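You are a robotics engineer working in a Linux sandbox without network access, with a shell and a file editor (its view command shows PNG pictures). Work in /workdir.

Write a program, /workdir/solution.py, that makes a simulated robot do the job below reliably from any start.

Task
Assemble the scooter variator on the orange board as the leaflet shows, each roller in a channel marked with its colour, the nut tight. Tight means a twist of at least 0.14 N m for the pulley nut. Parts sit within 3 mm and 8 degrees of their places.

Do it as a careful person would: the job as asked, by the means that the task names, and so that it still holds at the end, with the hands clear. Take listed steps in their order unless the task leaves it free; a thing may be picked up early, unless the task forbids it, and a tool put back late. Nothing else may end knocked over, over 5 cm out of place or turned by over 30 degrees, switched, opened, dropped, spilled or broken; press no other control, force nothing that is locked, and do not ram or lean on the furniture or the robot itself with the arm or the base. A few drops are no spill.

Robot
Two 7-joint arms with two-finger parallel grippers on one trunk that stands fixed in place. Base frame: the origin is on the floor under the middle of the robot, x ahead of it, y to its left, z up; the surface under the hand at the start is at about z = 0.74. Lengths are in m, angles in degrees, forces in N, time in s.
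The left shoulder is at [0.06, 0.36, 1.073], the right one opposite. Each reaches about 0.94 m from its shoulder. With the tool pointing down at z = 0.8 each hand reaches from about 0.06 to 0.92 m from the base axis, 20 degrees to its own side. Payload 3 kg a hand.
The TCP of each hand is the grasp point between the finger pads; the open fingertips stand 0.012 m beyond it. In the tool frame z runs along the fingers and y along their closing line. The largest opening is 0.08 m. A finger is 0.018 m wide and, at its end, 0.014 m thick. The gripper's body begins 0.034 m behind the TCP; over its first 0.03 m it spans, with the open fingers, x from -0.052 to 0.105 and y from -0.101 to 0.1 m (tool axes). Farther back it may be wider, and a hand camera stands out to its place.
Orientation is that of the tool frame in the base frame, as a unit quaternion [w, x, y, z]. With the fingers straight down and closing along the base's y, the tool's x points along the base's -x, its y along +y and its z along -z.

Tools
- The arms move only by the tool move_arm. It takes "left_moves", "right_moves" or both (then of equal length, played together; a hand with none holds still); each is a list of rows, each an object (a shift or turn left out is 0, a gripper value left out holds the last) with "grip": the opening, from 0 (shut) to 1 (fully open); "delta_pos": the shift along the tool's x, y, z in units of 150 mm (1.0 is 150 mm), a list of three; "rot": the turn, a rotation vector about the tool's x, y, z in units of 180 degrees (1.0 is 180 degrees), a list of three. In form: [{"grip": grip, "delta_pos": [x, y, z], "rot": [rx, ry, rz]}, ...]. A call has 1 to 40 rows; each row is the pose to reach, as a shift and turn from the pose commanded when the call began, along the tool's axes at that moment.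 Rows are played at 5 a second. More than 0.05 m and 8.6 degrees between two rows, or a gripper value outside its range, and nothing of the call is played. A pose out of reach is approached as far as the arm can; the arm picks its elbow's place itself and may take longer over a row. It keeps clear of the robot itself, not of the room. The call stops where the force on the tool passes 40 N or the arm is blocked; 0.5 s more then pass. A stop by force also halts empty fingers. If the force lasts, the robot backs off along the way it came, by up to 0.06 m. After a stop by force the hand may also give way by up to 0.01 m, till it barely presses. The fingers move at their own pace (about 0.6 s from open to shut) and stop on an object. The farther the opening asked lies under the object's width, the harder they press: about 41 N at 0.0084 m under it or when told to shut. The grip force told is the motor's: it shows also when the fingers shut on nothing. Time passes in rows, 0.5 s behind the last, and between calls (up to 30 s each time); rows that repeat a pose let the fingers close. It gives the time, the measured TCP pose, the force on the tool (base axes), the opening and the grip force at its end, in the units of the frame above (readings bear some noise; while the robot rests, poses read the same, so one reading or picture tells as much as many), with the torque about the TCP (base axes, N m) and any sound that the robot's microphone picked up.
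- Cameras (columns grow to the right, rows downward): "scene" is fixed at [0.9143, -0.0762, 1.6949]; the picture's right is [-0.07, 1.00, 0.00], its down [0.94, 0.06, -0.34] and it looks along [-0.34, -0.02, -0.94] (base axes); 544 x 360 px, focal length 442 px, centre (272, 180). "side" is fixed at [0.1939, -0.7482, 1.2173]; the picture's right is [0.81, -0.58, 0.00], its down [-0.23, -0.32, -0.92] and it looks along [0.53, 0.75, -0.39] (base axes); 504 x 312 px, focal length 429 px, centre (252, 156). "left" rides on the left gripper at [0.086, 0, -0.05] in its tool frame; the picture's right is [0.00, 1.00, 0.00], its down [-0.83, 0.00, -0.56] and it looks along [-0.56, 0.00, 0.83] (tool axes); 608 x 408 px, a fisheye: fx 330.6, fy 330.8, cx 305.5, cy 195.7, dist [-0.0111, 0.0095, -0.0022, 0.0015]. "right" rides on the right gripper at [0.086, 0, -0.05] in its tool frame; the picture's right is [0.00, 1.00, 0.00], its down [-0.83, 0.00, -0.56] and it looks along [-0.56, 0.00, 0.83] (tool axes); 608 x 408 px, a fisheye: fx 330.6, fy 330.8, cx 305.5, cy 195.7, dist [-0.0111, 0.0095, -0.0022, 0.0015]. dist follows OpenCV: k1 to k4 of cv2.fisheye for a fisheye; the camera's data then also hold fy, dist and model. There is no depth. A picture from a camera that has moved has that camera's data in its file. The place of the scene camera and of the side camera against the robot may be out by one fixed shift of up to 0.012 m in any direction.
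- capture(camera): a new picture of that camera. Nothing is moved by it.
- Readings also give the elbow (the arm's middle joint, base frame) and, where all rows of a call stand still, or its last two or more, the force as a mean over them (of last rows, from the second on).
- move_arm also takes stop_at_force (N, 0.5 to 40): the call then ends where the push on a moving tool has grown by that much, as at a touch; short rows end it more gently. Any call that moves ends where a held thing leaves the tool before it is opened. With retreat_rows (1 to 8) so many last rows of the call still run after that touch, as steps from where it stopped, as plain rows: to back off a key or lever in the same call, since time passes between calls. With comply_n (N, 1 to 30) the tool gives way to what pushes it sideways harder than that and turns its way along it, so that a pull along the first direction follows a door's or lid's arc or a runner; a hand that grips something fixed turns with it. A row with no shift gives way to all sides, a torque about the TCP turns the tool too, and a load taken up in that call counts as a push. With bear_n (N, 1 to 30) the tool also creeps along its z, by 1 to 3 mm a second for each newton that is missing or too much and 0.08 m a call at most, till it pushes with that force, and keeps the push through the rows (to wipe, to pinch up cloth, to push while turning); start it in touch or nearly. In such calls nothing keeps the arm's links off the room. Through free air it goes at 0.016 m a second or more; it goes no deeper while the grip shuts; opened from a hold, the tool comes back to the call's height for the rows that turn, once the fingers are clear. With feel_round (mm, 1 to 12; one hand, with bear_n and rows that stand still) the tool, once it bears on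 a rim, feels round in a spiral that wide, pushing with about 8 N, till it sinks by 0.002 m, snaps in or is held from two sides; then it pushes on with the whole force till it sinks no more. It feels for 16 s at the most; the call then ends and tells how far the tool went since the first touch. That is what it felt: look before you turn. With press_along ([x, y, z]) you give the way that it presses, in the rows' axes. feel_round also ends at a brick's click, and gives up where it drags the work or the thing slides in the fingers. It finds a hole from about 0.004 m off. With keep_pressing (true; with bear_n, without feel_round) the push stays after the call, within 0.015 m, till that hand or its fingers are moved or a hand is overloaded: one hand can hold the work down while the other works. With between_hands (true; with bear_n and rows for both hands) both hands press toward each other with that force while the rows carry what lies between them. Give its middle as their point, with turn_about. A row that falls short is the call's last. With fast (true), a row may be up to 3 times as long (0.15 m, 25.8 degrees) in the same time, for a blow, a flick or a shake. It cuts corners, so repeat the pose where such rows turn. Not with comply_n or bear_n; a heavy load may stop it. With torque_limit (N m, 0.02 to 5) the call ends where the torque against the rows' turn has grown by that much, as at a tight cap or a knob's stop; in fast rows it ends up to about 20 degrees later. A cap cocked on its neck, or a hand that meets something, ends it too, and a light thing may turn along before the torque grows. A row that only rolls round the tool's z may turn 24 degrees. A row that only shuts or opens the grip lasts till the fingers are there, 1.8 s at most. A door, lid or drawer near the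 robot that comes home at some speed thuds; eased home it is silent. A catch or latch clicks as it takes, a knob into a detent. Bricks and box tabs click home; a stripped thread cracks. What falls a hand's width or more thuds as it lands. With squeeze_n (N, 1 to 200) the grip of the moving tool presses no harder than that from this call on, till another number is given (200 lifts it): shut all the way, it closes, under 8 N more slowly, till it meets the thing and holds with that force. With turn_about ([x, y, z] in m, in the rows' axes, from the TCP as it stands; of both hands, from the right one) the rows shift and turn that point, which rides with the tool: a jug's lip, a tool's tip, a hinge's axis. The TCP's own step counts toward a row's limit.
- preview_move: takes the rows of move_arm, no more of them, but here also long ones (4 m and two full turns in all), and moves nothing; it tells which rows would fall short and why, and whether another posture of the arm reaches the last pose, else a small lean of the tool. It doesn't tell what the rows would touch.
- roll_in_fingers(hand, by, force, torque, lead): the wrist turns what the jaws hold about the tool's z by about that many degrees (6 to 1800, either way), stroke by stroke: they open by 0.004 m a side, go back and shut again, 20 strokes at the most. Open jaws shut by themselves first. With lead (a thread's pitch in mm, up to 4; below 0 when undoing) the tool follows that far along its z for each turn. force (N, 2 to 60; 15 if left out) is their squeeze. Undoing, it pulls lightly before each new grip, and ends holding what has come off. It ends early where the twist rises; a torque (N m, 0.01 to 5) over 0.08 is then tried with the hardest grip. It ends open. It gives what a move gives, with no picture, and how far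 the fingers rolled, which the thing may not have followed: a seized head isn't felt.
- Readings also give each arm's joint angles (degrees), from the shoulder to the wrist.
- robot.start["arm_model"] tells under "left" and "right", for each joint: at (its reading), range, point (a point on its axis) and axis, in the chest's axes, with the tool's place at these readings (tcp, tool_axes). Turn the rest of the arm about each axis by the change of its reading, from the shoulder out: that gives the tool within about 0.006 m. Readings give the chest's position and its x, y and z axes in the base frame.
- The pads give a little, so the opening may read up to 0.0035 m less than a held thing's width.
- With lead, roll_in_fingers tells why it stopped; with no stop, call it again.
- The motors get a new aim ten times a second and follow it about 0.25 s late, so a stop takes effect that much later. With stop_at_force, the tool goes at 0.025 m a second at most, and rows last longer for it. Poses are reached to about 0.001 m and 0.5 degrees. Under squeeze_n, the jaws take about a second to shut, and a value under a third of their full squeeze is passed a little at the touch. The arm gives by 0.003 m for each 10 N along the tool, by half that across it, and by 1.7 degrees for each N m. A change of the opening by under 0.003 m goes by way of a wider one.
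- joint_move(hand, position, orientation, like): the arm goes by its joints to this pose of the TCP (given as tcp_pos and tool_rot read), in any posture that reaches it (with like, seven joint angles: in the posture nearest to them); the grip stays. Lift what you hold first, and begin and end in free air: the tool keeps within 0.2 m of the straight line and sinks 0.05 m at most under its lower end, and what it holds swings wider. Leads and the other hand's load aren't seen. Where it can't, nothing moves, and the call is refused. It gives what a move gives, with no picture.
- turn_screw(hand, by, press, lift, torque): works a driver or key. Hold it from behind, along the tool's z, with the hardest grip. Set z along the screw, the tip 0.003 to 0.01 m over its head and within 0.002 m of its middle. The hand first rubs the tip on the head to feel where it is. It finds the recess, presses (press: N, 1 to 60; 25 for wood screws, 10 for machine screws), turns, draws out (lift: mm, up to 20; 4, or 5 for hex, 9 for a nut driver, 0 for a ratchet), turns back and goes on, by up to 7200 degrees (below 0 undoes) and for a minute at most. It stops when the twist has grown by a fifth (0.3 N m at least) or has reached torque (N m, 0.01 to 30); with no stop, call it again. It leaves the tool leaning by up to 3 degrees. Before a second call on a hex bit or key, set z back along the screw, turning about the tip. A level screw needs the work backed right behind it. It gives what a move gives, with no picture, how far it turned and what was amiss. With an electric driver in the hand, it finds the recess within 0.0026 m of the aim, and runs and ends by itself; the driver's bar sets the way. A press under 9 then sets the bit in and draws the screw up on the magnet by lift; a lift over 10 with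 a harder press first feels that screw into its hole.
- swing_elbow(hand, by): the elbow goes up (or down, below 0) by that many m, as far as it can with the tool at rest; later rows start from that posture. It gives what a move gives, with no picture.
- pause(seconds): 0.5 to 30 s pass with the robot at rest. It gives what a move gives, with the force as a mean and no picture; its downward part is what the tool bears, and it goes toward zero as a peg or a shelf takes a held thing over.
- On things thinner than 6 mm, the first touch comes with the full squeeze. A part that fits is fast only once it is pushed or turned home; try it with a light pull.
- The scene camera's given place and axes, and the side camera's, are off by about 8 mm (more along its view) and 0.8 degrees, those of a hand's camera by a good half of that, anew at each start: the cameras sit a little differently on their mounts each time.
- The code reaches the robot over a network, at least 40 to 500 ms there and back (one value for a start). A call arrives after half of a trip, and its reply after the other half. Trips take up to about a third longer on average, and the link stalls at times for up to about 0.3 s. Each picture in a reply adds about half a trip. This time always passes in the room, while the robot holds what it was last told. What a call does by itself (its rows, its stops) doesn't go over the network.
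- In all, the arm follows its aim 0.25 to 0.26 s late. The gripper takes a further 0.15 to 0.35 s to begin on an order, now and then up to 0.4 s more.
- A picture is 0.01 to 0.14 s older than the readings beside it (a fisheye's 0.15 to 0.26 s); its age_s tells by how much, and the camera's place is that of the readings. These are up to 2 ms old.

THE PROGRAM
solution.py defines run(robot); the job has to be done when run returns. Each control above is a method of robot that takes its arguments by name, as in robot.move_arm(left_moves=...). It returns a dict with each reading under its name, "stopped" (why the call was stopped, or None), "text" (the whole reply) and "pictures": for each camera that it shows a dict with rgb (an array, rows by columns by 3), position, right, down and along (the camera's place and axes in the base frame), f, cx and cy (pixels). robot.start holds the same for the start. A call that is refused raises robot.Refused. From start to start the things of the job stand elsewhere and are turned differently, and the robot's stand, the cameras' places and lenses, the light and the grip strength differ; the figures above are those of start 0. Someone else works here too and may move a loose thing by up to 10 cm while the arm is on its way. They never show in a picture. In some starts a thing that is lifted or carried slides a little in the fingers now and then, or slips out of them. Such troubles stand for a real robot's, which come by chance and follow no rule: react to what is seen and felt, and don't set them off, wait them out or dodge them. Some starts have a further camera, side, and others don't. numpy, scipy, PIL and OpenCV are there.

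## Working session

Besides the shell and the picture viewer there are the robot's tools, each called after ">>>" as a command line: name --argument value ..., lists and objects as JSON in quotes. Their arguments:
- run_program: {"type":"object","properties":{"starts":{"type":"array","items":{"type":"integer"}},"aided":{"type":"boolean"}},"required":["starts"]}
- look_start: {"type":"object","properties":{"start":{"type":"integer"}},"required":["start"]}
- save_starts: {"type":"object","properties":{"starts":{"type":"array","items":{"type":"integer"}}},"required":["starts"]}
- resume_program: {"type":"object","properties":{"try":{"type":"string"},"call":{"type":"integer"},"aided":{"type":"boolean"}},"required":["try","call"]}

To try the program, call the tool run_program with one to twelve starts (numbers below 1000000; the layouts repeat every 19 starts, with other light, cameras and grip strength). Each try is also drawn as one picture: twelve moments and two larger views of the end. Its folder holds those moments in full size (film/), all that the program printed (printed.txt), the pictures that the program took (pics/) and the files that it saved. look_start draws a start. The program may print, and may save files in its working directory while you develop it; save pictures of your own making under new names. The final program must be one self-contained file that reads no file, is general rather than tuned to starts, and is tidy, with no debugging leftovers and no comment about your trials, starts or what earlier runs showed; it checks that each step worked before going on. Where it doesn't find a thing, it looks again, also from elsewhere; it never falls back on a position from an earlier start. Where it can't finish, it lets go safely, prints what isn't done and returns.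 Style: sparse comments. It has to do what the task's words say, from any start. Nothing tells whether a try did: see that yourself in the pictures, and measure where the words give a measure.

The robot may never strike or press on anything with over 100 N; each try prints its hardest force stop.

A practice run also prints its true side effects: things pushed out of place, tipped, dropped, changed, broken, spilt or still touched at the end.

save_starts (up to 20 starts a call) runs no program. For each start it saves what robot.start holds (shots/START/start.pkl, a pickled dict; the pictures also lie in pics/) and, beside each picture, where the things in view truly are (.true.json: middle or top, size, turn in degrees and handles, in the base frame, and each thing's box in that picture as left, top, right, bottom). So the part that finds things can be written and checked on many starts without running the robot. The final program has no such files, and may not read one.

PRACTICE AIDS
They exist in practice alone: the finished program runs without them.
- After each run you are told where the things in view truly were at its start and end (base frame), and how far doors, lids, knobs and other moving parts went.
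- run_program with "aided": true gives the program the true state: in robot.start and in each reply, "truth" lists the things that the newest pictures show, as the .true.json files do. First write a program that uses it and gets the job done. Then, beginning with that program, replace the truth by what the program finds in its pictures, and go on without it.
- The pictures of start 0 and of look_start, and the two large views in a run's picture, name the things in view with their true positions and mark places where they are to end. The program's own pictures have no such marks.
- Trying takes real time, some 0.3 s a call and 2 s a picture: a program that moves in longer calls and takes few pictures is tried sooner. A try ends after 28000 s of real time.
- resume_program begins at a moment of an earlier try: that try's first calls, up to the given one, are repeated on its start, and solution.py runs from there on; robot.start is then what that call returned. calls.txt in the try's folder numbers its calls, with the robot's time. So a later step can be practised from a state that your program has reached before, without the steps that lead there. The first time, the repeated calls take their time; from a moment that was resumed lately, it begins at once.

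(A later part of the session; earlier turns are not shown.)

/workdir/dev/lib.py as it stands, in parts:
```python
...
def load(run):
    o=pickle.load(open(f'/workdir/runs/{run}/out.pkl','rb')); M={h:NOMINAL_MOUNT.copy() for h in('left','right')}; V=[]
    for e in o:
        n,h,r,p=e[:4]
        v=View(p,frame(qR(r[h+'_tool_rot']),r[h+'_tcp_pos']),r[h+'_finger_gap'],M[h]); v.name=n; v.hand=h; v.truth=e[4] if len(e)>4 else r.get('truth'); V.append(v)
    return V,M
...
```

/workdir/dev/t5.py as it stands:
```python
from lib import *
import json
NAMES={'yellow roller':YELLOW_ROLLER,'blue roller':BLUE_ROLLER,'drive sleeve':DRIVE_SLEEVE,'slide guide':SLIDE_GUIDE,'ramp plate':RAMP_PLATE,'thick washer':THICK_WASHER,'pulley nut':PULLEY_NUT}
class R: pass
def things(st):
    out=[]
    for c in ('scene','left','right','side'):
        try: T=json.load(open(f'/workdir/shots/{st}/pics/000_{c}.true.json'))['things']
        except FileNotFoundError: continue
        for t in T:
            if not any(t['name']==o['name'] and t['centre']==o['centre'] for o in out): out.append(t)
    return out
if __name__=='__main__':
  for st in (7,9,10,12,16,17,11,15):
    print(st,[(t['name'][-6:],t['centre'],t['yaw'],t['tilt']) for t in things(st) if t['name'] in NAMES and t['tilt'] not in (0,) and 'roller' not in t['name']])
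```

```bash
cd /workdir/dev; cat src/9_job.py; cat hook.py; cat sim1.py; cat build.sh; cat lib.py
```

```text
# ---------------------------------------------------------------- the job

PITCH = 1.5 * MM


def squared(held, planned):
    """A part's pose in the tool's frame, once the closing fingers have centred it and turned it square."""
    closing = planned[1, :3]
    R = swing(held[:3, :3] @ closing, Y) @ held[:3, :3]
    return frame(R, (held[0, 3], planned[1, 3], held[2, 3]))


class Job(Bench):
    # ---- taking a part

    def plan(self, parts, seats, arms):
        """The best plan that takes one of the parts to a seat, or failing that, to a free spot."""
        terrains = [(part, self.terrain(without=part)) for part in parts]
        plans = [seating_plan(arm, part, terrain, self.pulley, seats) for part, terrain in terrains for arm in arms if seats]
        if not any(plans):
            plans = [staging_plan(arm, part, terrain) for part, terrain in terrains for arm in arms]
        return min(filter(None, plans), key=lambda plan: plan.cost + distance(plan.arm.pose, plan.part.pose), default=None)

    def choose(self, seats):
        """A plan for the next part of this step, or for a neighbour that is in its way."""
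        parts = [part for part in self.loose if part.kind is seats[0].kind]
        plan = self.plan(parts, seats, self.arms)
        neighbours = [(distance(part.pose, other.pose) - other.shape.radius, k)
                      for part in parts for k, other in enumerate(self.loose) if other not in parts]
        for apart, k in sorted(neighbours):
            if not plan and apart < 0.11:
                plan = self.plan([self.loose[k]], [], self.arms)
        if not plan:
            raise Trouble(f"there is no room to grip the {seats[0].kind.name}", parts[0].place)
        return plan

    def refit(self, part, views):
        others = self.bodies(without=part)
        fit = refine(part.shape, part.pose, views, others)
        for tilted in (False, True):
            if fit.quality < CERTAIN:
                fit = max(fit, identify(part.kind, part.place, views, others, tilted), key=lambda f: f.evidence)
        latest = refine(part.shape, fit.pose, views[-1:], others, widths=(1.5,), spread=LOOSE / 100)
        if fit.quality < LIKELY or latest.count > 20 and latest.quality < 0.33:
            self.loose.remove(part)
            self.phantoms.append(part)
            raise Trouble(f"the {part.kind.name} isn't where it was", part.place)
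        part.pose = part.kind.tidy(part.kind.like(fit.pose, part.pose))

    def hover(self, plan, seats):
        """Looks at the part from the side and from over the grip, and plans anew till the two agree."""
        arm, part = plan.arm, plan.part
        over = shifted(part.pose @ plan.grip, 0.05 * Z)
        views = [self.glance(arm, part.place, [(over @ arm.mount)[:3, 3]], near=over)]
        for _ in range(3):
            expected = part.pose @ plan.grip
            self.travel(arm, shifted(expected, 0.045 * Z), plan.opening)
            views.append(arm.look())
            self.refit(part, views)
            plan = self.plan([part], seats if part.kind is seats[0].kind else [], [arm])
            if not plan:
                break
            if distance(part.pose @ plan.grip, expected) < 0.015 and twist_between(part.pose @ plan.grip, expected) < 18:
                return plan
        raise Trouble(f"there is no room to grip the {part.kind.name}")

    def straddle(self, plan):
        """Brings the open fingers down round the part."""
        arm, part = plan.arm, plan.part
        tool = part.pose @ plan.grip
        top = apply(part.pose, part.shape.sparse_cloud)[:, 2].max()
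        above = shifted(tool, (top + 3 * MM - apply(tool, finger_cloud(round(plan.opening / MM)))[:, 2].min()) * Z)
        arm.go([shifted(tool, 0.045 * Z), above], gap=plan.opening)
        arm.align(above, within=(1, np.clip((plan.opening - plan.width) / MM / 8, 0.4, 1), 1.5))
        stopped = arm.slide((tool - arm.pose)[2, 3] * Z, step=3 * MM, stop_at_force=5)
        if stopped and distance(arm.pose, tool) > 2.5 * MM:
            arm.failures.append(tool)
            raise Trouble(f"the fingers met something beside the {part.kind.name}", part.place)
        if not stopped:
            arm.align(tool, within=(0.9, 1, 0.6))

    def take(self, plan):
        arm, part = plan.arm, plan.part
        arm.grip(0)
        if abs(arm.gap - plan.width) > 6 * MM:
            arm.grip(plan.opening)
            arm.failures.append(arm.aim)
            raise Trouble(f"the fingers missed the {part.kind.name}", part.place)
        arm.load = Part(part.kind, squared(inverse(arm.pose) @ part.pose, inverse(plan.grip)))
        self.loose.remove(part)
        arm.go([shifted(arm.aim, 0.02 * Z)], step=0.01)

    # ---- putting it in place

    def check_load(self, arm, view):
        """Corrects the held part's pose by the view, and tells whether it has slid in the fingers."""
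        load, others = arm.load, self.bodies()
        held = view.tool @ load.pose
        options = dict(axes=view.tool[:3, :3], spread=np.array([0.2 * MM, 0.03 * MM, MM, 0.002, 0.02, 0.002]))
        fit = refine(load.shape, held, [view], others, **options)
        if fit.quality < CERTAIN:
            slides = [view.tool @ frame(turn(Y, tilt), (x * MM, 0, z * MM) + load.pose[:3, 3]) @ frame(load.pose[:3, :3])
                      for x, z, tilt in product((-4, 0, 4), (-3, 0, 3, 6), (-20, -10, 0, 10, 20))]
            other = best_fit(load.shape, slides, [view], others, **dict(options, spread=options["spread"] * (5, 1, 2, 1, 4, 1)))
            if other.quality > max(fit.quality + 0.15, CERTAIN) and other.count > 0.7 * fit.count:
                fit = other
        if fit.quality < LIKELY:
            return False
        load.pose = inverse(view.tool) @ fit.pose
        return distance(fit.pose, held) > 1.5 * MM or twist_between(fit.pose, held) > 4

    def deliver(self, arm, seats):
        load, seat = arm.load, None
        centred = load.kind is not PULLEY_NUT or abs(load.place[0]) < 1.8 * MM
        if load.kind is seats[0].kind and centred and not arm.jammed:
            _, goal, seat = delivery(arm, load.kind, inverse(load.pose), arm.gap, self.pulley, seats, self.terrain())
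        if seat:
            self.put(arm, seat, goal)
        else:
            self.stage(arm)

    def put(self, arm, seat, goal):
        kind = seat.kind

        def tool_at(height, outward=0.0, aside=0.0):
            """The tool's pose with the part so far over its seat, outward of it, and to the side, round the shaft."""
            pose = shifted(goal, height * Z + outward * unit(goal[:3, 3] * (1, 1, 0)))
            return self.pulley @ frame(turn(Z, np.degrees(aside / 0.045))) @ pose @ inverse(arm.load.pose)

        def height():
            return (arm.pose - tool_at(0))[:3, 3] @ self.pulley[:3, 2]

        terrain = self.terrain()
        entry = next(h for h in np.arange(release_height(tool_at(0), arm.gap, terrain) + 3 * MM, 0.3, MM / 2)
                     if terrain.room(apply(tool_at(h) @ arm.load.pose, kind.shape.sparse_cloud), 3) > 2 * MM)
        inward = -1.5 * MM * (kind is SLIDE_GUIDE)
        for aside in np.array([0, 0, 0.7, -0.7, 1.4, -1.4]) * MM:
            self.travel(arm, tool_at(entry + 12 * MM))
            view = arm.look()
            slid = self.check_load(arm, view)
            if not self.refit_pulley(view):
                before = self.pulley
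                self.find_pulley_again()
                if distance(before, self.pulley) > 4 * MM:
                    return
                self.travel(arm, tool_at(entry + 12 * MM))
            if slid:
                return
            arm.align(tool_at(entry, inward, aside), within=kind.within)
            if kind is PULLEY_NUT:
                return self.start_nut(arm, seat)
            up = self.pulley[:3, 2]
            release = release_height(tool_at(0), arm.gap, self.terrain())
            release += 4 * MM if kind is DRIVE_SLEEVE else -MM if release < MM else 0
            stages = [(3.5 * MM, inward), (3.5 * MM, 0.3 * MM)] if inward else []
            path = [tool_at(*stage, aside) for stage in stages + [(release, 0.3 * MM * bool(inward))]]
            bias = (arm.aim - tool_at(entry, inward, aside))[:3, 3]
            arm.follow([shifted(pose, bias - up * (bias @ up)) for pose in path], step=2.5 * MM, stop_at_force=6)
            for size in (1, 1.4, 1.8, 2.2) * (kind in (DRIVE_SLEEVE, RAMP_PLATE, THICK_WASHER)):
                if height() > kind.drop:
                    self.coax(arm, size)
            if height() < kind.drop:
                if height() < release - 0.5 * MM:
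                    arm.slide((release - height()) * up)
                break
            arm.go([tool_at(entry + 12 * MM)], step=0.01)
        else:
            arm.jammed = True
            raise Trouble(f"the {kind.name} jams over its seat")
        self.let_go(arm, up)
        self.confirm(arm, seat)

    def confirm(self, arm, seat):
        view = arm.look()
        self.refit_pulley(view)
        seat.filled = self.is_seated(seat, [view])
        if not seat.filled:
            raise Trouble(f"the {seat.kind.name} isn't seen in its seat", (self.pulley @ seat.pose)[:3, 3])

    def coax(self, arm, size):
        """Bears lightly on a part that has caught on an edge, and works it about on the shaft."""
        held = inverse(self.pulley) @ arm.aim
        poses = [self.pulley @ frame(turn(Z, 1.2 * size * np.sin(a)), 0.6 * size * MM * np.sin([2 * a, 3 * a, 0])) @ held
                 for a in np.linspace(0, 2 * np.pi, 19)]
        arm.follow(poses, bear_n=4, press_along=(-held[2, :3]).tolist())

    def start_nut(self, arm, seat):
        arm.slide(-0.014 * self.pulley[:3, 2], step=2 * MM, stop_at_force=4)
        height = (inverse(self.pulley) @ arm.pose @ arm.load.pose)[2, 3]
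        if height > SHAFT_TOP + 3 * MM:
            raise Trouble("the nut doesn't sit on the shaft's tip")
        arm.load = None
        self.screw_down(arm, seat, height)

    def screw_down(self, arm, seat, height):
        """Rolls the nut down from that height till it is tight, and keeps the fingers on it as it goes."""
        up, home = self.pulley[:3, 2], seat.pose[2, 3]
        for _ in range(10):
            rolled, self.nut_tight = arm.roll(720, np.clip((height - home) / 2, 0.2 * MM, PITCH) / MM)
            height = max(home, height - PITCH * rolled / 360)
            if self.nut_tight:
                break
            R = swing(arm.aim[:3, 2], -up) @ arm.aim[:3, :3]
            arm.align(frame(R, apply(self.pulley, (height - 3.8 * MM + FINGERTIP) * Z)), within=0.7)
        self.let_go(arm, up)
        self.confirm(arm, seat)

    def let_go(self, arm, up=Z):
        arm.load, arm.jammed = None, False
        arm.grip(arm.gap + SLACK + 1.5 * MM)
        arm.go([shifted(arm.aim, 0.015 * up)], step=0.008)
        arm.go([shifted(arm.aim, 0.035 * up)], gap=0.06)

    def stage(self, arm):
        """Puts the held part down on a free spot."""
        load, terrain = arm.load, self.terrain()
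        place = free_spot(terrain, arm.aim[:3, 3])
        _, goal = set_down(arm, load.kind, inverse(load.pose), arm.gap, place, terrain)
        tool = arm.twisted(place + 0.05 * Z, 0) if goal is None else goal @ inverse(load.pose)
        tool = shifted(tool, -terrain.clearance(tool, arm.gap, 1, load) * Z * (goal is None))
        self.travel(arm, shifted(tool, 0.04 * Z))
        arm.follow([tool], step=5 * MM, stop_at_force=4)
        if arm.pose[2, 3] > tool[2, 3] + 4 * MM:
            low, high = cells(place - 0.03), cells(place + 0.03)
            self.ground[low[0]:high[0], low[1]:high[1]] = place[2] + (arm.pose - tool)[2, 3]
            raise Trouble(f"something lies where the {load.kind.name} was to be put down")
        self.loose.append(Part(load.kind, arm.pose @ load.pose))
        self.let_go(arm)

    # ---- the whole of it

    def back_off(self):
        for arm in self.arms:
            if arm.pose[2, 3] < TABLE + 0.15:
                arm.follow([shifted(arm.aim, 0.03 * Z)], step=0.01)

    def fetch(self, seats):
        plan = self.hover(self.choose(seats), seats)
        self.straddle(plan)
        local = inverse(self.pulley) @ plan.part.pose
        if plan.part.kind is PULLEY_NUT and np.hypot(*local[:2, 3]) < 2.5 * MM:
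            self.loose.remove(plan.part)
            self.screw_down(plan.arm, seats[0], local[2, 3])
        else:
            self.take(plan)

    def advance(self, seats, trouble):
        """Does the next thing toward filling these seats."""
        if trouble:
            self.back_off()
        holder = next((arm for arm in self.arms if arm.load), None)
        if holder:
            self.deliver(holder, seats)
        elif seats and trouble and trouble.place is not None:
            self.look_around(trouble.place, seats)
        elif seats and any(part.kind is seats[0].kind for part in self.loose):
            self.fetch(seats)
        else:
            self.survey()

    def persist(self, done, step=()):
        trouble = None
        for _ in range(14 + 8 * len(step)):
            if done():
                return
            try:
                self.advance([seat for seat in step if not seat.filled], trouble)
                trouble = None
            except Trouble as error:
                print(f"{error}; trying again")
                trouble = error
        if not done():
            raise Stuck(trouble or "a step keeps going wrong")

    def assemble(self):
        self.persist(lambda: self.steps)
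        for step in self.steps:
            self.persist(lambda: all(seat.filled for seat in step), step)

    def finish(self):
        """Empties the hands and takes them clear."""
        for arm in self.arms:
            with suppress(Trouble):
                if arm.load:
                    self.stage(arm)
            with suppress(Trouble):
                if arm.load:
                    arm.slide(-0.3 * Z, stop_at_force=4)
                    self.let_go(arm)
            with suppress(Trouble):
                self.park(arm)


def run(robot):
    job = Job(robot)
    try:
        job.assemble()
        print("the variator is assembled and the nut is tight")
    except Exception as reason:
        undone = Counter(seat.kind.name for seat in job.seats if not seat.filled)
        print(f"not finished ({reason}); not fitted: {dict(undone) or 'any part'}")
    job.finish()


# ================= DEV
import pickle, time, json, traceback, sys
NAMES={'yellow roller':YELLOW_ROLLER,'blue roller':BLUE_ROLLER,'drive sleeve':DRIVE_SLEEVE,'slide guide':SLIDE_GUIDE,'ramp plate':RAMP_PLATE,'thick washer':THICK_WASHER,'pulley nut':PULLEY_NUT}
SHAPES={id(PULLEY):'pulley',id(GUIDE):'guide',id(PLATE):'plate',id(NUT):'nut',id(BOARD):'board',id(ROLLER):'roller',id(SLEEVE):'sleeve',id(WASHER):'washer'}
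np.set_printoptions(precision=1,suppress=True,linewidth=170)
cv2.setNumThreads(1)
VIEWS=[]; SPY=[None]; JOB=[None]
LOGF=open('log.txt','w')
def log(*a): print(*a,file=LOGF,flush=True)
def pp(T): return f"{np.round(T[:3,3]*1000,1)} r{np.round(np.degrees(rotation_vector(T[:3,:3])),1)}"
def vn(views): return ','.join(str(getattr(v,'n','?')) for v in views[-4:])
def stamp(): return f"#{SPY[0].n} t={SPY[0].t:.0f} cpu={time.process_time():.0f}"
def true_near(place):
    T=[t for t in (SPY[0].truth or []) if 'centre' in t]
    if not T: return ''
    t=min(T,key=lambda t:np.linalg.norm(np.array(t['centre'])-place))
    return f"<{t['name']} {(np.array(t['centre'])-place)*1000} tilt {t.get('tilt')}>"
class Spy:
    def __init__(s,r): s._r=r; s.start=r.start; s.Refused=r.Refused; s.n=0; s.t=0; s.truth=r.start.get('truth'); SPY[0]=s
    def __getattr__(s,k):
        f=getattr(s._r,k)
        def g(**kw):
            try: r=f(**kw)
            except s.Refused as e:
                log('  REFUSED',k,e); raise
            s.n+=1; s.t=r.get('time') or s.t
            if 'truth' in r: s.truth=r['truth']
            h='left' if 'left_moves' in kw or kw.get('hand')=='left' else 'right'
            if k=='roll_in_fingers': log(f'  #{s.n} roll lead={kw["lead"]:.2f} rolled={r.get("fingers rolled")} z={r[h+"_tcp_pos"][2]*1000:.1f} gap={r[h+"_finger_gap"]} {r["stopped"]}')
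            elif r.get('stopped') or 'bear_n' in kw or k=='joint_move': log(f'  #{s.n} {k} stopped={str(r["stopped"])[:60]} F={r.get(h+"_contact_force")} gap={r.get(h+"_finger_gap")} at {r.get(h+"_tcp_pos")}')
            if 'out of reach' in r.get('text',''): log('  REACH',[l for l in r['text'].split('\n') if 'reach' in l],r[h+'_joint angles'])
            return r
        return g
def wrap(owner,name,after=None,before=None):
    f=getattr(owner,name) if owner else globals()[name]
    def g(*a,**k):
        if before: before(*a,**k)
        r=f(*a,**k)
        if after: after(r,*a,**k)
        return r
    if owner: setattr(owner,name,g)
    else: globals()[name]=g
def _look(v,s):
    VIEWS.append(dict(pic=f'{SPY[0].n+1:03d}_{s.side}.png',f=v.focal,c=v.centre,dist=v.dist,tool=v.tool,gap=s.gap,side=s.side,mount=v.mount.copy(),truth=SPY[0].truth,
        pulley=JOB[0].pulley,board=JOB[0].board,loose=[(p.kind.name,p.pose) for p in JOB[0].loose],filled=[q.filled for q in JOB[0].seats],seats=[q.pose for q in JOB[0].seats],load=s.load and (s.load.kind.name,s.load.pose))); v.n=len(VIEWS)-1
    if v.n%10==0: pickle.dump(VIEWS,open('views.pkl','wb'))
wrap(Arm,'look',_look)
def _refine(f,shape,start,views,*a,**k):
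    c=sys._getframe(2).f_code.co_name
    if c in('check_load','refit_pulley','refit','survey'): log(f'  {c} v{vn(views)} q={f.quality:.2f} n={f.count} d={pp(inverse(start)@f.pose)}')
wrap(None,'refine',_refine)
def _best(f,shape,poses,views,*a,**k):
    c=sys._getframe(2).f_code.co_name
    if c in('is_seated','check_load'): log(f'  {c} {SHAPES.get(id(shape))} v{vn(views)} q={f.quality:.2f} n={f.count} local={(inverse(JOB[0].pulley)@f.pose)[:3,3]*1000} d={distance(f.pose,poses[0])*1000:.1f} {true_near(f.pose[:3,3])}')
wrap(None,'best_fit',_best)
wrap(None,'recognise',lambda r,place,views,others,kinds=KINDS,**k: log(f'  recognise {place[:2]*1000} v{vn(views)} {k.get("tilted","")} -> {r[0] and r[0].kind.name} q={r[1]:.2f} {true_near(r[0].place if r[0] else place)}'))
wrap(None,'find_pulley',lambda f,views,*a,**k: log(f'  find_pulley v{vn(views)} q={f.quality:.2f} n={f.count} {pp(f.pose)}'))
wrap(None,'calibrate',lambda r,*a: log(f'  calibrate err={r[2]:.2f} mount {pp(inverse(NOMINAL_MOUNT)@r[0])} pulley {pp(r[1])}'))
wrap(None,'make_seats',lambda r,c: log('  channels',c))
wrap(None,'find_board',lambda r,*c: log(f'  board q={r.quality:.2f}',pp(r.pose)))
wrap(Bench,'add',lambda r,s,p: log(f'  ADD {p.kind.name} {pp(p.pose)} {"" if p in s.loose else "REJECTED"}'))
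wrap(Bench,'search',lambda r,s,*a: log(f'SEARCHED {stamp()} missing',{k.name:n for k,n in s.missing().items()}))
for n in('survey','find_pulley_again','inspect'): wrap(Bench,n,before=lambda s,*a,n=n: log(n.upper(),stamp()))
wrap(Bench,'look_around',before=lambda s,p,*a: log('LOOK_AROUND',stamp(),p*1000))
def _plan(p): return f'{p.part.kind.name} {p.arm.side} at {p.part.place*1000} cost {p.cost:.1f} width {p.width*1000:.1f} open {p.opening*1000:.1f} lean {lean(p.part.pose@p.grip):.0f} twist {p.arm.twist(p.part.pose@p.grip):.0f}'
wrap(Job,'choose',lambda p,*a: log('CHOOSE',stamp(),_plan(p)))
wrap(Job,'hover',lambda p,*a: log('  hover',_plan(p),true_near(p.part.place)))
wrap(Job,'take',lambda r,s,p: log(f'  took gap {p.arm.gap*1000:.1f} load {p.arm.load.pose[:3,3]*1000}'))
wrap(Job,'put',before=lambda s,arm,seat,goal: log('PUT',stamp(),seat.kind.name,goal[:3,3]*1000))
wrap(Job,'stage',before=lambda s,arm: log('STAGE',stamp(),arm.load.kind.name))
def _let(s,arm,*a):
    if arm.load: log(f'  let_go at local {(inverse(s.pulley)@arm.pose@arm.load.pose)[:3,3]*1000} gap {arm.gap*1000:.1f}')
wrap(Job,'let_go',before=_let)
_align=Arm.align
def align(s,T,**k):
    n=s.robot.n; _align(s,T,**k); log(f"  align {s.robot.n-n} err {(inverse(T)@s.pose)[:3,3]*1000}")
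Arm.align=align
_init=Trouble.__init__
def init(s,m,place=None):
    _init(s,m,place); log('TROUBLE',stamp(),m,None if place is None else place*1000)
Trouble.__init__=init
wrap(Job,'__init__',lambda r,s,*a: JOB.__setitem__(0,s))
_assemble=Job.assemble
def assemble(s):
    try: _assemble(s)
    except Exception:
        log(traceback.format_exc()); raise
Job.assemble=assemble
_run=run
def run(robot):
    try: _run(Spy(robot))
    finally:
        log('END',stamp()); pickle.dump(VIEWS,open('views.pkl','wb'))
from lib import *
from t5 import things,NAMES
def part_of(t):
    k=NAMES[t['name']]; c=np.array(t['centre']); R=turn(Z,t['yaw']+(30 if k is RAMP_PLATE else 0))
    if k is RAMP_PLATE: c[2]-=.0065
    if t['tilt']>60: R=R@turn(X,90)
    return Part(k,k.tidy(frame(R,c)))
def world(st):
    class R: start=pickle.load(open(f'/workdir/shots/{st}/start.pkl','rb'))
    b=Job(R); T=things(st)
    for a in b.arms: a.aim=a.rest
    for t in T:
        if t['name'] in NAMES: b.loose.append(part_of(t))
        if t['name']=='variator pulley': b.pulley=frame(turn(Z,t['yaw']+270),np.array(t['centre'])-.052*Z)
        if t['name']=='thick washer': b.board=frame(EYE,(t['centre'][0]+.085,t['centre'][1]+.19,BOARD_TOP))
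    g=grid(FLOOR_PLAN.xs,FLOOR_PLAN.ys).reshape(*FLOOR_PLAN.shape,2); B=b.board[:2,3]
    lf=[t for t in T if 'leaflet' in t['name'] or 'card' in t['name'] or 'sheet' in t['name']]; lf=[t for t in lf if abs(t['centre'][1]-B[1])<.2]
    c=lf[0]['centre'][:2] if lf else B+(.27,0)
    h=(g[...,0]-(c[0]-.096)+.008)*1.37; b.ground[:]=np.where((np.abs(g[...,1]-c[1])<.225)&(h>.032),TABLE+np.minimum(h,.27),TABLE)
    d=np.hypot((g[...,0]-B[0]-.128)/.11,(g[...,1]-B[1]-.40)/.085); b.ground[:]=np.maximum(b.ground,np.where(d<1,TABLE+.11*np.minimum(1,np.sqrt(np.maximum(1-d*d,0))*1.6+.3),TABLE))
    L=b.loose; b.loose=[]
    for p in L: b.add(p)
    b.steps=make_seats([330,90,210,30,150,270]); return b
def play(b):
    out=[]
    for step in b.steps:
        for n in range(10):
            seats=[s for s in step if not s.filled]
            if not seats: break
            try: p=b.choose(seats)
            except Trouble as e: out.append(f'FAIL {step[0].kind.name} {e.place*1000}'); b.loose.remove([q for q in b.loose if q.kind is step[0].kind][0]); seats[0].filled=True; continue
            b.loose.remove(p.part); k=p.part.kind; seat=None; held=inverse(p.grip)
            if k is step[0].kind and (k is not PULLEY_NUT or abs(held[0,3])<1.8*MM): _,goal,seat=delivery(p.arm,k,p.grip,p.width,b.pulley,seats,b.terrain())
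            tag=f"{k.name.split()[0][0] if 'roller' in k.name else k.name.split()[-1][:2]}{p.arm.side[0].upper()}{lean(p.part.pose@p.grip):.0f}/{p.cost:.0f}"+('!' if p.opening-p.width<.006 else '')
            if seat: seat.filled=True; out.append(tag)
            else:
                T=b.terrain(); s=free_spot(T,p.part.place); _,goal=set_down(p.arm,k,p.grip,p.width,s,T)
                if goal is None: out.append('NOSET'); goal=shifted(p.part.pose,(s-p.part.place)*(1,1,0))
                f=k.faces[(k.faces@-goal[2,:3]).argmax()]; goal=frame(swing(goal[:3,:3]@f,-Z)@goal[:3,:3],goal[:3,3]); goal=shifted(goal,(s[2]-apply(goal,k.shape.sparse_cloud)[:,2].min())*Z)
                b.loose.append(Part(k,k.tidy(goal))); out.append('STAGE:'+tag)
        else: out.append('LOOP')
    return out
if __name__=='__main__':
    for st in map(int,sys.argv[1:]):
        t=time.time(); print(st,*play(world(st)),f'{time.time()-t:.0f}s',flush=True)
#!/bin/bash
# usage: build.sh [extra dev files]
cd /workdir && cat dev/src/*.py > solution.py
for f in "$@"; do cat "dev/$f" >> solution.py; done
python3 -m py_compile solution.py && rm -rf __pycache__ && wc -l solution.py
import glob,pickle,sys,time
sys.path.insert(0,'/workdir/dev')
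for f in sorted(glob.glob('/workdir/dev/src/*.py')): exec(compile(open(f).read(),f,'exec'),globals())
from mont import mont
np.set_printoptions(precision=2,suppress=True,linewidth=170)
cv2.setNumThreads(1)
def qR(q):
    w,x,y,z=np.array(q)/np.linalg.norm(q)
    return np.array([[1-2*(y*y+z*z),2*(x*y-w*z),2*(x*z+w*y)],[2*(x*y+w*z),1-2*(x*x+z*z),2*(y*z-w*x)],[2*(x*z-w*y),2*(y*z+w*x),1-2*(x*x+y*y)]])
def load(run):
    o=pickle.load(open(f'/workdir/runs/{run}/out.pkl','rb')); M={h:NOMINAL_MOUNT.copy() for h in('left','right')}; V=[]
    for e in o:
        n,h,r,p=e[:4]
        v=View(p,frame(qR(r[h+'_tool_rot']),r[h+'_tcp_pos']),r[h+'_finger_gap'],M[h]); v.name=n; v.hand=h; v.truth=e[4] if len(e)>4 else r.get('truth'); V.append(v)
    return V,M
def overlay(view,bodies,scale=2,box=None,others=()):
    im=cv2.resize(view.rgb,None,fx=scale,fy=scale,interpolation=cv2.INTER_CUBIC)
    for b in bodies:
        e=visible_edges(b.shape,b.pose,view,others)
        if len(e):
            for u in view.project(e[:,:3]): cv2.circle(im,tuple(np.round((u+.5)*scale-.5).astype(int).tolist()),1,(0,255,0),-1)
    if box:
        c=(view.project(bodies[0].place)*scale).astype(int); b=box*scale; im=cv2.copyMakeBorder(im,2*b,2*b,2*b,2*b,cv2.BORDER_CONSTANT); c=np.clip(c,-b,view.size*scale+b)+2*b
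        im=im[c[1]-b:c[1]+b,c[0]-b:c[0]+b]
    return np.ascontiguousarray(im[::-1,::-1])
def yawof(T): return np.degrees(np.arctan2(T[1,0],T[0,0]))
def views(run):
    V=[]
    for i,d in enumerate(pickle.load(open(f'/workdir/runs/{run}/views.pkl','rb'))):
        v=View(dict(rgb=d['rgb'],f=d['f'][0],fy=d['f'][1],cx=d['c'][0],cy=d['c'][1],dist=d['dist']),d['tool'],d['gap'],d['mount']); v.n=i; v.hand=d['side']; v.truth=d['truth']; V.append(v)
    last={v.hand:v.mount for v in V}
    for v in V: v.mount=last[v.hand]
    return V
def show(V,cols=3,scale=1.0,out='a'): mont([np.ascontiguousarray(v.rgb[::-1,::-1]) if isinstance(v,View) else v for v in V],f'/workdir/pics/{out}.png',cols,scale)
def views2(run,which=None):
    V=[]; D=pickle.load(open(glob.glob(f'/workdir/runs/{run}/views.pkl')[0],'rb'))
    last={d['side']:d['mount'] for d in D}
    files=sorted((f for f in glob.glob(f'/workdir/runs/{run}/pics/*.png') if '/000_' not in f),key=lambda f:int(f.split('/')[-1].split('_')[0]))
    for i,d in enumerate(D):
        if which is not None and i not in which: V.append(None); continue
        rgb=cv2.imread(files[i])[...,::-1]
        v=View(dict(rgb=rgb,f=d['f'][0],fy=d['f'][1],cx=d['c'][0],cy=d['c'][1],dist=d['dist']),d['tool'],d['gap'],last[d['side']]); v.n=i; v.hand=d['side']; v.truth=d['truth']; v.d=d; V.append(v)
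    return V
BYNAME={k.name:k for k in KINDS}
def bench(v):
    b=Job.__new__(Job); d=v.d; b.arms=[]; b.pulley=d['pulley']; b.board=d['board']; b.loose=[Part(BYNAME[n],p) for n,p in d['loose']]; b.nut_tight=True
    b.ground=np.full(FLOOR_PLAN.shape,TABLE,np.float32); b.steps=make_seats(list(SIXTHS)) if d['seats'] else []
    for s,p,f in zip(b.seats,d['seats'],d['filled']): s.pose=p; s.filled=f
    return b
```

```bash
cd /workdir/dev; cat u12.py; cat t5.py | head -30; cat data.py; cat ed.py; ls ../shots/0 ../shots/0/pics; python3 - <<'E'
import json
for st in (0,5,7,8,10,12,17,18):
    import glob
    T={}
    for f in glob.glob(f'/workdir/shots/{st}/pics/*.true.json'):
        d=json.load(open(f))
        d=d if isinstance(d,list) else d.get('things',d)
        for t in d:
            T[(t['name'],tuple(t.get('centre',t.get('top',[0]))))]=t
    print(st)
    for k,t in T.items():
        if any(w in k[0] for w in ('guide','leaf','shirt','pulley','board','card','sheet')): print('   ',{a:b for a,b in t.items() if a!='box'})
E
```

```text
from sim1 import *
for st,xy in ((0,(857,-161)),(5,(885,166)),(7,(792,67)),(7,(833,-56)),(8,(831,391)),(10,(753,102)),(12,(656,297)),(17,(803,152)),(18,(786,254))):
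    b=world(st); b.loose=[p for p in b.loose if 'roller' not in p.kind.name and p.kind is not DRIVE_SLEEVE]
    part=min(b.loose,key=lambda p:np.linalg.norm(p.place[:2]*1000-xy)); T=b.terrain(without=part)
    print(st,'rel board',(part.place-b.board[:3,3])*1000,'rel pulley',(part.place-b.pulley[:3,3])*1000,'yaw',round(yawof(part.pose)),'z-axis',part.pose[:3,2])
    grips,widths,costs,seats=part.kind.grips; tools=part.pose@grips; ok=(lean(tools)<58)&(np.abs(tools[:,2,1])<.6)
    tips=np.array([T.room(apply(t,finger_cloud(round((w+.0045)/MM))),1) for t,w in zip(tools[ok],widths[ok])])>.6*MM
    body=np.array([T.room(apply(t,HAND_CLOUD),6)-.004 for t in tools[ok]])>.6*MM
    for a in b.arms:
        r=np.isfinite(a.strain(tools[ok])); print('   ',a.side,ok.sum(),'reach',r.sum(),'tips',tips.sum(),'body',body.sum(),'tips&body',(tips&body).sum(),'all',(r&tips&body).sum(),'min stretch',a.wrist(tools[ok][tips&body])[0].min() if (tips&body).any() else None)
from lib import *
import json
NAMES={'yellow roller':YELLOW_ROLLER,'blue roller':BLUE_ROLLER,'drive sleeve':DRIVE_SLEEVE,'slide guide':SLIDE_GUIDE,'ramp plate':RAMP_PLATE,'thick washer':THICK_WASHER,'pulley nut':PULLEY_NUT}
class R: pass
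def things(st):
    out=[]
    for c in ('scene','left','right','side'):
        try: T=json.load(open(f'/workdir/shots/{st}/pics/000_{c}.true.json'))['things']
        except FileNotFoundError: continue
        for t in T:
            if not any(t['name']==o['name'] and t['centre']==o['centre'] for o in out): out.append(t)
    return out
if __name__=='__main__':
  for st in (7,9,10,12,16,17,11,15):
    print(st,[(t['name'][-6:],t['centre'],t['yaw'],t['tilt']) for t in things(st) if t['name'] in NAMES and t['tilt'] not in (0,) and 'roller' not in t['name']])
from lib import *
from t5 import things,NAMES
def scenes(which=None):
    D=pickle.load(open('/workdir/dev/cal007.pkl','rb'))
    for run,(M0,P,tr) in D.items():
        if which and int(run.split('start')[1]) not in which: continue
        V,M=load(run)
        for h in M: M[h][:]=M0[h]
        yield run,V,P,tr
    for st in (2,4,8):
        if which and st not in which: continue
        V=views(f'016_start{st}')[:22]; tr=things(st); t=[t for t in tr if t['name']=='variator pulley'][0]
        yield f'016_start{st}',V,frame(turn(Z,t['yaw']+270),np.array(t['centre'])-.052*Z),tr
def ground(board,P):
    g=np.full(FLOOR_PLAN.shape,TABLE,np.float32)
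    rows, columns = cells(apply(board, np.c_[BOARD_CORNERS, np.zeros(4)] * MM))
    cv2.fillConvexPoly(g, np.c_[columns, rows].astype(np.int32), BOARD_TOP)
    g[int((board[0,3]+.23-.1)*1000):]=1
    return g
def sub(path, a, b, n=1):
    path='/workdir/dev/src/'+[f for f in __import__('os').listdir('/workdir/dev/src') if f.startswith(str(path))][0]
    s=open(path).read()
    assert s.count(a)>=1, (path, a)
    assert n!=1 or s.count(a)==1, (path,a,s.count(a))
    open(path,'w').write(s.replace(a,b))
def cut(path,a,b,new):
    path='/workdir/dev/src/'+[f for f in __import__('os').listdir('/workdir/dev/src') if f.startswith(str(path))][0]
    s=open(path).read(); i=s.index(a); j=s.index(b,i+1) if b else len(s)
    open(path,'w').write(s[:i]+new+s[j:])
../shots/0:
pics
start.pkl

../shots/0/pics:
000_left.json
000_left.png
000_left.true.json
000_right.json
000_right.png
000_right.true.json
000_scene.json
000_scene.png
000_scene.true.json
000_side.json
000_side.png
000_side.true.json
0
    {'name': 'variator pulley', 'centre': [0.751, -0.102, 0.804], 'size': [0.135, 0.13, 0.104], 'yaw': -102.0, 'tilt': 0, 'foot_top_z': [0.752, 0.856]}
    {'name': 'slide guide', 'centre': [0.613, -0.044, 0.759], 'size': [0.013, 0.015, 0.015], 'yaw': 159.0, 'tilt': 0, 'foot_top_z': [0.752, 0.767]}
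    {'name': 'slide guide', 'centre': [0.857, -0.161, 0.759], 'size': [0.013, 0.015, 0.015], 'yaw': 127.0, 'tilt': 0, 'foot_top_z': [0.752, 0.767]}
    {'name': 'slide guide', 'centre': [0.602, 0.034, 0.759], 'size': [0.013, 0.015, 0.015], 'yaw': -131.0, 'tilt': 0, 'foot_top_z': [0.752, 0.767]}
    {'name': 'pulley nut', 'centre': [0.783, -0.367, 0.757], 'size': [0.022, 0.019, 0.011], 'yaw': 146.0, 'tilt': 0, 'foot_top_z': [0.752, 0.763]}
    {'name': 'orange t-shirt', 'centre': [0.858, 0.297, 0.784], 'corners': [[0.774, 0.398, 0.742], [0.795, 0.222, 0.801], [0.948, 0.226, 0.743], [0.923, 0.445, 0.747]], 'top_z': 0.884}
5
    {'name': 'variator pulley', 'centre': [0.561, -0.102, 0.799], 'size': [0.135, 0.13, 0.104], 'yaw': 60.0, 'tilt': 5, 'foot_top_z': [0.739, 0.859]}
    {'name': 'slide guide', 'centre': [0.885, 0.166, 0.747], 'size': [0.013, 0.015, 0.015], 'yaw': -136.0, 'tilt': 0, 'foot_top_z': [0.74, 0.755]}
    {'name': 'slide guide', 'centre': [0.751, 0.177, 0.759], 'size': [0.013, 0.015, 0.015], 'yaw': -99.0, 'tilt': 0, 'foot_top_z': [0.752, 0.767]}
    {'name': 'slide guide', 'centre': [0.804, -0.066, 0.759], 'size': [0.013, 0.015, 0.015], 'yaw': -117.0, 'tilt': 0, 'foot_top_z': [0.752, 0.767]}
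    {'name': 'pulley nut', 'centre': [0.788, -0.38, 0.757], 'size': [0.022, 0.019, 0.011], 'yaw': -56.0, 'tilt': 0, 'foot_top_z': [0.752, 0.763]}
    {'name': 'orange t-shirt', 'centre': [0.858, 0.297, 0.784], 'corners': [[0.774, 0.398, 0.742], [0.795, 0.222, 0.801], [0.948, 0.226, 0.743], [0.923, 0.445, 0.747]], 'top_z': 0.884}
    {'name': 'orange job board', 'centre': [0.73, -0.105, 0.753], 'size': [0.58, 0.27, 0.026], 'yaw': -90.0, 'tilt': 0, 'foot_top_z': [0.74, 0.766]}
7
    {'name': 'variator pulley', 'centre': [0.702, 0.034, 0.804], 'size': [0.135, 0.13, 0.104], 'yaw': -88.0, 'tilt': 0, 'foot_top_z': [0.752, 0.856]}
    {'name': 'slide guide', 'centre': [0.792, 0.067, 0.759], 'size': [0.013, 0.015, 0.015], 'yaw': 2.0, 'tilt': 0, 'foot_top_z': [0.752, 0.767]}
    {'name': 'slide guide', 'centre': [0.833, -0.056, 0.747], 'size': [0.013, 0.015, 0.015], 'yaw': -97.0, 'tilt': 90, 'foot_top_z': [0.74, 0.753]}
    {'name': 'slide guide', 'centre': [0.625, 0.139, 0.759], 'size': [0.013, 0.015, 0.015], 'yaw': -1.0, 'tilt': 0, 'foot_top_z': [0.752, 0.767]}
    {'name': 'pulley nut', 'centre': [0.681, -0.237, 0.757], 'size': [0.022, 0.019, 0.011], 'yaw': -168.0, 'tilt': 0, 'foot_top_z': [0.752, 0.763]}
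    {'name': 'orange job board', 'centre': [0.68, 0.045, 0.753], 'size': [0.58, 0.27, 0.026], 'yaw': -90.0, 'tilt': 0, 'foot_top_z': [0.74, 0.766]}
8
    {'name': 'variator pulley', 'centre': [0.738, 0.084, 0.804], 'size': [0.135, 0.13, 0.104], 'yaw': -79.0, 'tilt': 0, 'foot_top_z': [0.752, 0.856]}
    {'name': 'slide guide', 'centre': [0.784, 0.291, 0.759], 'size': [0.013, 0.015, 0.015], 'yaw': -94.0, 'tilt': 0, 'foot_top_z': [0.752, 0.767]}
    {'name': 'slide guide', 'centre': [0.831, 0.391, 0.747], 'size': [0.013, 0.015, 0.015], 'yaw': -19.0, 'tilt': 0, 'foot_top_z': [0.74, 0.755]}
    {'name': 'slide guide', 'centre': [0.548, 0.032, 0.759], 'size': [0.013, 0.015, 0.015], 'yaw': -134.0, 'tilt': 0, 'foot_top_z': [0.752, 0.767]}
    {'name': 'pulley nut', 'centre': [0.573, 0.077, 0.757], 'size': [0.022, 0.019, 0.011], 'yaw': 150.0, 'tilt': 0, 'foot_top_z': [0.752, 0.763]}
    {'name': 'orange job board', 'centre': [0.68, 0.095, 0.753], 'size': [0.58, 0.27, 0.026], 'yaw': -90.0, 'tilt': 0, 'foot_top_z': [0.74, 0.766]}
    {'name': 'orange t-shirt', 'centre': [0.808, 0.498, 0.784], 'corners': [[0.723, 0.598, 0.742], [0.745, 0.422, 0.801], [0.898, 0.427, 0.743], [0.872, 0.645, 0.747]], 'top_z': 0.884}
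10
    {'name': 'variator pulley', 'centre': [0.63, 0.095, 0.804], 'size': [0.135, 0.13, 0.104], 'yaw': -90.0, 'tilt': 0, 'foot_top_z': [0.752, 0.856]}
    {'name': 'slide guide', 'centre': [0.606, 0.438, 0.747], 'size': [0.013, 0.015, 0.015], 'yaw': 76.0, 'tilt': 0, 'foot_top_z': [0.74, 0.755]}
    {'name': 'slide guide', 'centre': [0.76, 0.258, 0.759], 'size': [0.013, 0.015, 0.015], 'yaw': -5.0, 'tilt': 0, 'foot_top_z': [0.752, 0.767]}
    {'name': 'slide guide', 'centre': [0.753, 0.102, 0.759], 'size': [0.013, 0.015, 0.015], 'yaw': -23.0, 'tilt': 0, 'foot_top_z': [0.752, 0.767]}
    {'name': 'pulley nut', 'centre': [0.442, 0.126, 0.745], 'size': [0.022, 0.019, 0.011], 'yaw': 131.0, 'tilt': 0, 'foot_top_z': [0.74, 0.751]}
    {'name': 'orange t-shirt', 'centre': [0.758, 0.497, 0.784], 'corners': [[0.674, 0.598, 0.742], [0.695, 0.422, 0.801], [0.848, 0.426, 0.743], [0.823, 0.645, 0.747]], 'top_z': 0.884}
    {'name': 'orange job board', 'centre': [0.63, 0.095, 0.753], 'size': [0.58, 0.27, 0.026], 'yaw': -90.0, 'tilt': 0, 'foot_top_z': [0.74, 0.766]}
12
    {'name': 'variator pulley', 'centre': [0.689, -0.09, 0.804], 'size': [0.135, 0.13, 0.104], 'yaw': -167.0, 'tilt': 0, 'foot_top_z': [0.752, 0.856]}
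    {'name': 'slide guide', 'centre': [0.56, 0.239, 0.759], 'size': [0.013, 0.015, 0.015], 'yaw': 178.0, 'tilt': 0, 'foot_top_z': [0.752, 0.767]}
    {'name': 'slide guide', 'centre': [0.656, 0.297, 0.747], 'size': [0.013, 0.015, 0.015], 'yaw': 114.0, 'tilt': 90, 'foot_top_z': [0.74, 0.753]}
    {'name': 'slide guide', 'centre': [0.644, -0.201, 0.759], 'size': [0.013, 0.015, 0.015], 'yaw': 74.0, 'tilt': 0, 'foot_top_z': [0.752, 0.767]}
    {'name': 'pulley nut', 'centre': [0.578, -0.007, 0.757], 'size': [0.022, 0.019, 0.011], 'yaw': 109.0, 'tilt': 0, 'foot_top_z': [0.752, 0.763]}
    {'name': 'orange job board', 'centre': [0.68, -0.005, 0.753], 'size': [0.58, 0.27, 0.026], 'yaw': -90.0, 'tilt': 0, 'foot_top_z': [0.74, 0.766]}
17
    {'name': 'variator pulley', 'centre': [0.452, -0.103, 0.799], 'size': [0.135, 0.13, 0.104], 'yaw': -128.0, 'tilt': 5, 'foot_top_z': [0.739, 0.858]}
    {'name': 'slide guide', 'centre': [0.601, 0.203, 0.747], 'size': [0.013, 0.015, 0.015], 'yaw': -112.0, 'tilt': 90, 'foot_top_z': [0.74, 0.753]}
    {'name': 'slide guide', 'centre': [0.803, 0.152, 0.747], 'size': [0.013, 0.015, 0.015], 'yaw': -144.0, 'tilt': 0, 'foot_top_z': [0.74, 0.755]}
    {'name': 'slide guide', 'centre': [0.558, 0.176, 0.759], 'size': [0.013, 0.015, 0.015], 'yaw': -41.0, 'tilt': 0, 'foot_top_z': [0.752, 0.767]}
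    {'name': 'pulley nut', 'centre': [0.663, -0.405, 0.751], 'size': [0.022, 0.019, 0.011], 'yaw': -144.0, 'tilt': 47, 'foot_top_z': [0.737, 0.765]}
    {'name': 'orange t-shirt', 'centre': [0.758, 0.298, 0.784], 'corners': [[0.673, 0.398, 0.742], [0.695, 0.222, 0.801], [0.848, 0.227, 0.743], [0.823, 0.445, 0.747]], 'top_z': 0.884}
    {'name': 'orange job board', 'centre': [0.63, -0.105, 0.753], 'size': [0.58, 0.27, 0.026], 'yaw': -90.0, 'tilt': 0, 'foot_top_z': [0.74, 0.766]}
18
    {'name': 'variator pulley', 'centre': [0.704, 0.011, 0.804], 'size': [0.135, 0.13, 0.104], 'yaw': -80.0, 'tilt': 0, 'foot_top_z': [0.752, 0.856]}
    {'name': 'slide guide', 'centre': [0.601, 0.315, 0.747], 'size': [0.013, 0.015, 0.015], 'yaw': 1.0, 'tilt': 0, 'foot_top_z': [0.74, 0.755]}
    {'name': 'slide guide', 'centre': [0.786, 0.254, 0.747], 'size': [0.013, 0.015, 0.015], 'yaw': 73.0, 'tilt': 0, 'foot_top_z': [0.74, 0.755]}
    {'name': 'slide guide', 'centre': [0.584, -0.174, 0.759], 'size': [0.013, 0.015, 0.015], 'yaw': 28.0, 'tilt': 0, 'foot_top_z': [0.752, 0.767]}
    {'name': 'pulley nut', 'centre': [0.36, -0.31, 0.745], 'size': [0.022, 0.019, 0.011], 'yaw': 158.0, 'tilt': 0, 'foot_top_z': [0.74, 0.751]}
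    {'name': 'orange t-shirt', 'centre': [0.758, 0.398, 0.784], 'corners': [[0.673, 0.498, 0.742], [0.695, 0.322, 0.801], [0.848, 0.327, 0.743], [0.823, 0.545, 0.747]], 'top_z': 0.884}
```

```bash
cd /workdir/dev; python3 u12.py; python3 - <<'E'
from t5 import *
for st in (0,5,7,10,17,18):
    print(st,[ (t['name'],t.get('centre'),t.get('size'),t.get('yaw')) for t in things(st) if t['name'] not in NAMES])
E
```

```text
0 rel board [127. -56.   7.] rel pulley [106. -59.   7.] yaw 127 z-axis [0. 0. 1.]
    left 1716 reach 0 tips 852 body 1 tips&body 1 all 0 min stretch 0.9262653423565811
    right 1716 reach 221 tips 852 body 1 tips&body 1 all 0 min stretch 0.8125541770839887
5 rel board [155. 271.  -5.] rel pulley [324. 268.   0.] yaw -136 z-axis [0. 0. 1.]
    left 1716 reach 131 tips 132 body 0 tips&body 0 all 0 min stretch None
    right 1716 reach 0 tips 132 body 0 tips&body 0 all 0 min stretch None
7 rel board [112.  22.   7.] rel pulley [90. 33.  7.] yaw 2 z-axis [0. 0. 1.]
    left 1716 reach 479 tips 354 body 8 tips&body 7 all 0 min stretch 0.797146197604595
    right 1716 reach 171 tips 354 body 8 tips&body 7 all 0 min stretch 0.8499378243571318
7 rel board [ 153. -101.   -5.] rel pulley [131. -90.  -5.] yaw -97 z-axis [-0.99  0.12  0.  ]
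    left 1188 reach 23 tips 146 body 4 tips&body 0 all 0 min stretch None
    right 1188 reach 181 tips 146 body 4 tips&body 0 all 0 min stretch None
8 rel board [151. 296.  -5.] rel pulley [ 93. 307.  -5.] yaw -19 z-axis [0. 0. 1.]
    left 1716 reach 601 tips 6 body 0 tips&body 0 all 0 min stretch None
    right 1716 reach 0 tips 6 body 0 tips&body 0 all 0 min stretch None
10 rel board [123.   7.   7.] rel pulley [123.   7.   7.] yaw -23 z-axis [0. 0. 1.]
    left 1716 reach 876 tips 852 body 14 tips&body 12 all 0 min stretch 0.7232324986532614
    right 1716 reach 209 tips 852 body 14 tips&body 12 all 0 min stretch 0.7909115173034614
12 rel board [-24. 302.  -5.] rel pulley [-33. 387.  -5.] yaw 114 z-axis [0.91 0.41 0.  ]
    left 1188 reach 608 tips 0 body 83 tips&body 0 all 0 min stretch None
    right 1188 reach 0 tips 0 body 83 tips&body 0 all 0 min stretch None
17 rel board [173. 257.  -5.] rel pulley [351. 255.   0.] yaw -144 z-axis [0. 0. 1.]
    left 1716 reach 547 tips 636 body 0 tips&body 0 all 0 min stretch None
    right 1716 reach 0 tips 636 body 0 tips&body 0 all 0 min stretch None
18 rel board [156. 259.  -5.] rel pulley [ 82. 243.  -5.] yaw 73 z-axis [0. 0. 1.]
    left 1716 reach 793 tips 278 body 2 tips&body 0 all 0 min stretch None
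    right 1716 reach 0 tips 278 body 2 tips&body 0 all 0 min stretch None
0 [('variator pulley', [0.751, -0.102, 0.804], [0.135, 0.13, 0.104], -102.0), ('orange t-shirt', [0.858, 0.297, 0.784], None, None)]
5 [('variator pulley', [0.561, -0.102, 0.799], [0.135, 0.13, 0.104], 60.0), ('orange t-shirt', [0.858, 0.297, 0.784], None, None), ('orange job board', [0.73, -0.105, 0.753], [0.58, 0.27, 0.026], -90.0)]
7 [('variator pulley', [0.702, 0.034, 0.804], [0.135, 0.13, 0.104], -88.0), ('orange job board', [0.68, 0.045, 0.753], [0.58, 0.27, 0.026], -90.0)]
10 [('variator pulley', [0.63, 0.095, 0.804], [0.135, 0.13, 0.104], -90.0), ('orange t-shirt', [0.758, 0.497, 0.784], None, None), ('orange job board', [0.63, 0.095, 0.753], [0.58, 0.27, 0.026], -90.0)]
17 [('variator pulley', [0.452, -0.103, 0.799], [0.135, 0.13, 0.104], -128.0), ('orange t-shirt', [0.758, 0.298, 0.784], None, None), ('orange job board', [0.63, -0.105, 0.753], [0.58, 0.27, 0.026], -90.0)]
18 [('variator pulley', [0.704, 0.011, 0.804], [0.135, 0.13, 0.104], -80.0), ('orange t-shirt', [0.758, 0.398, 0.784], None, None), ('spark plug carton', [0.515, -0.53, 0.751], [0.088, 0.025, 0.023], -90.0)]
```

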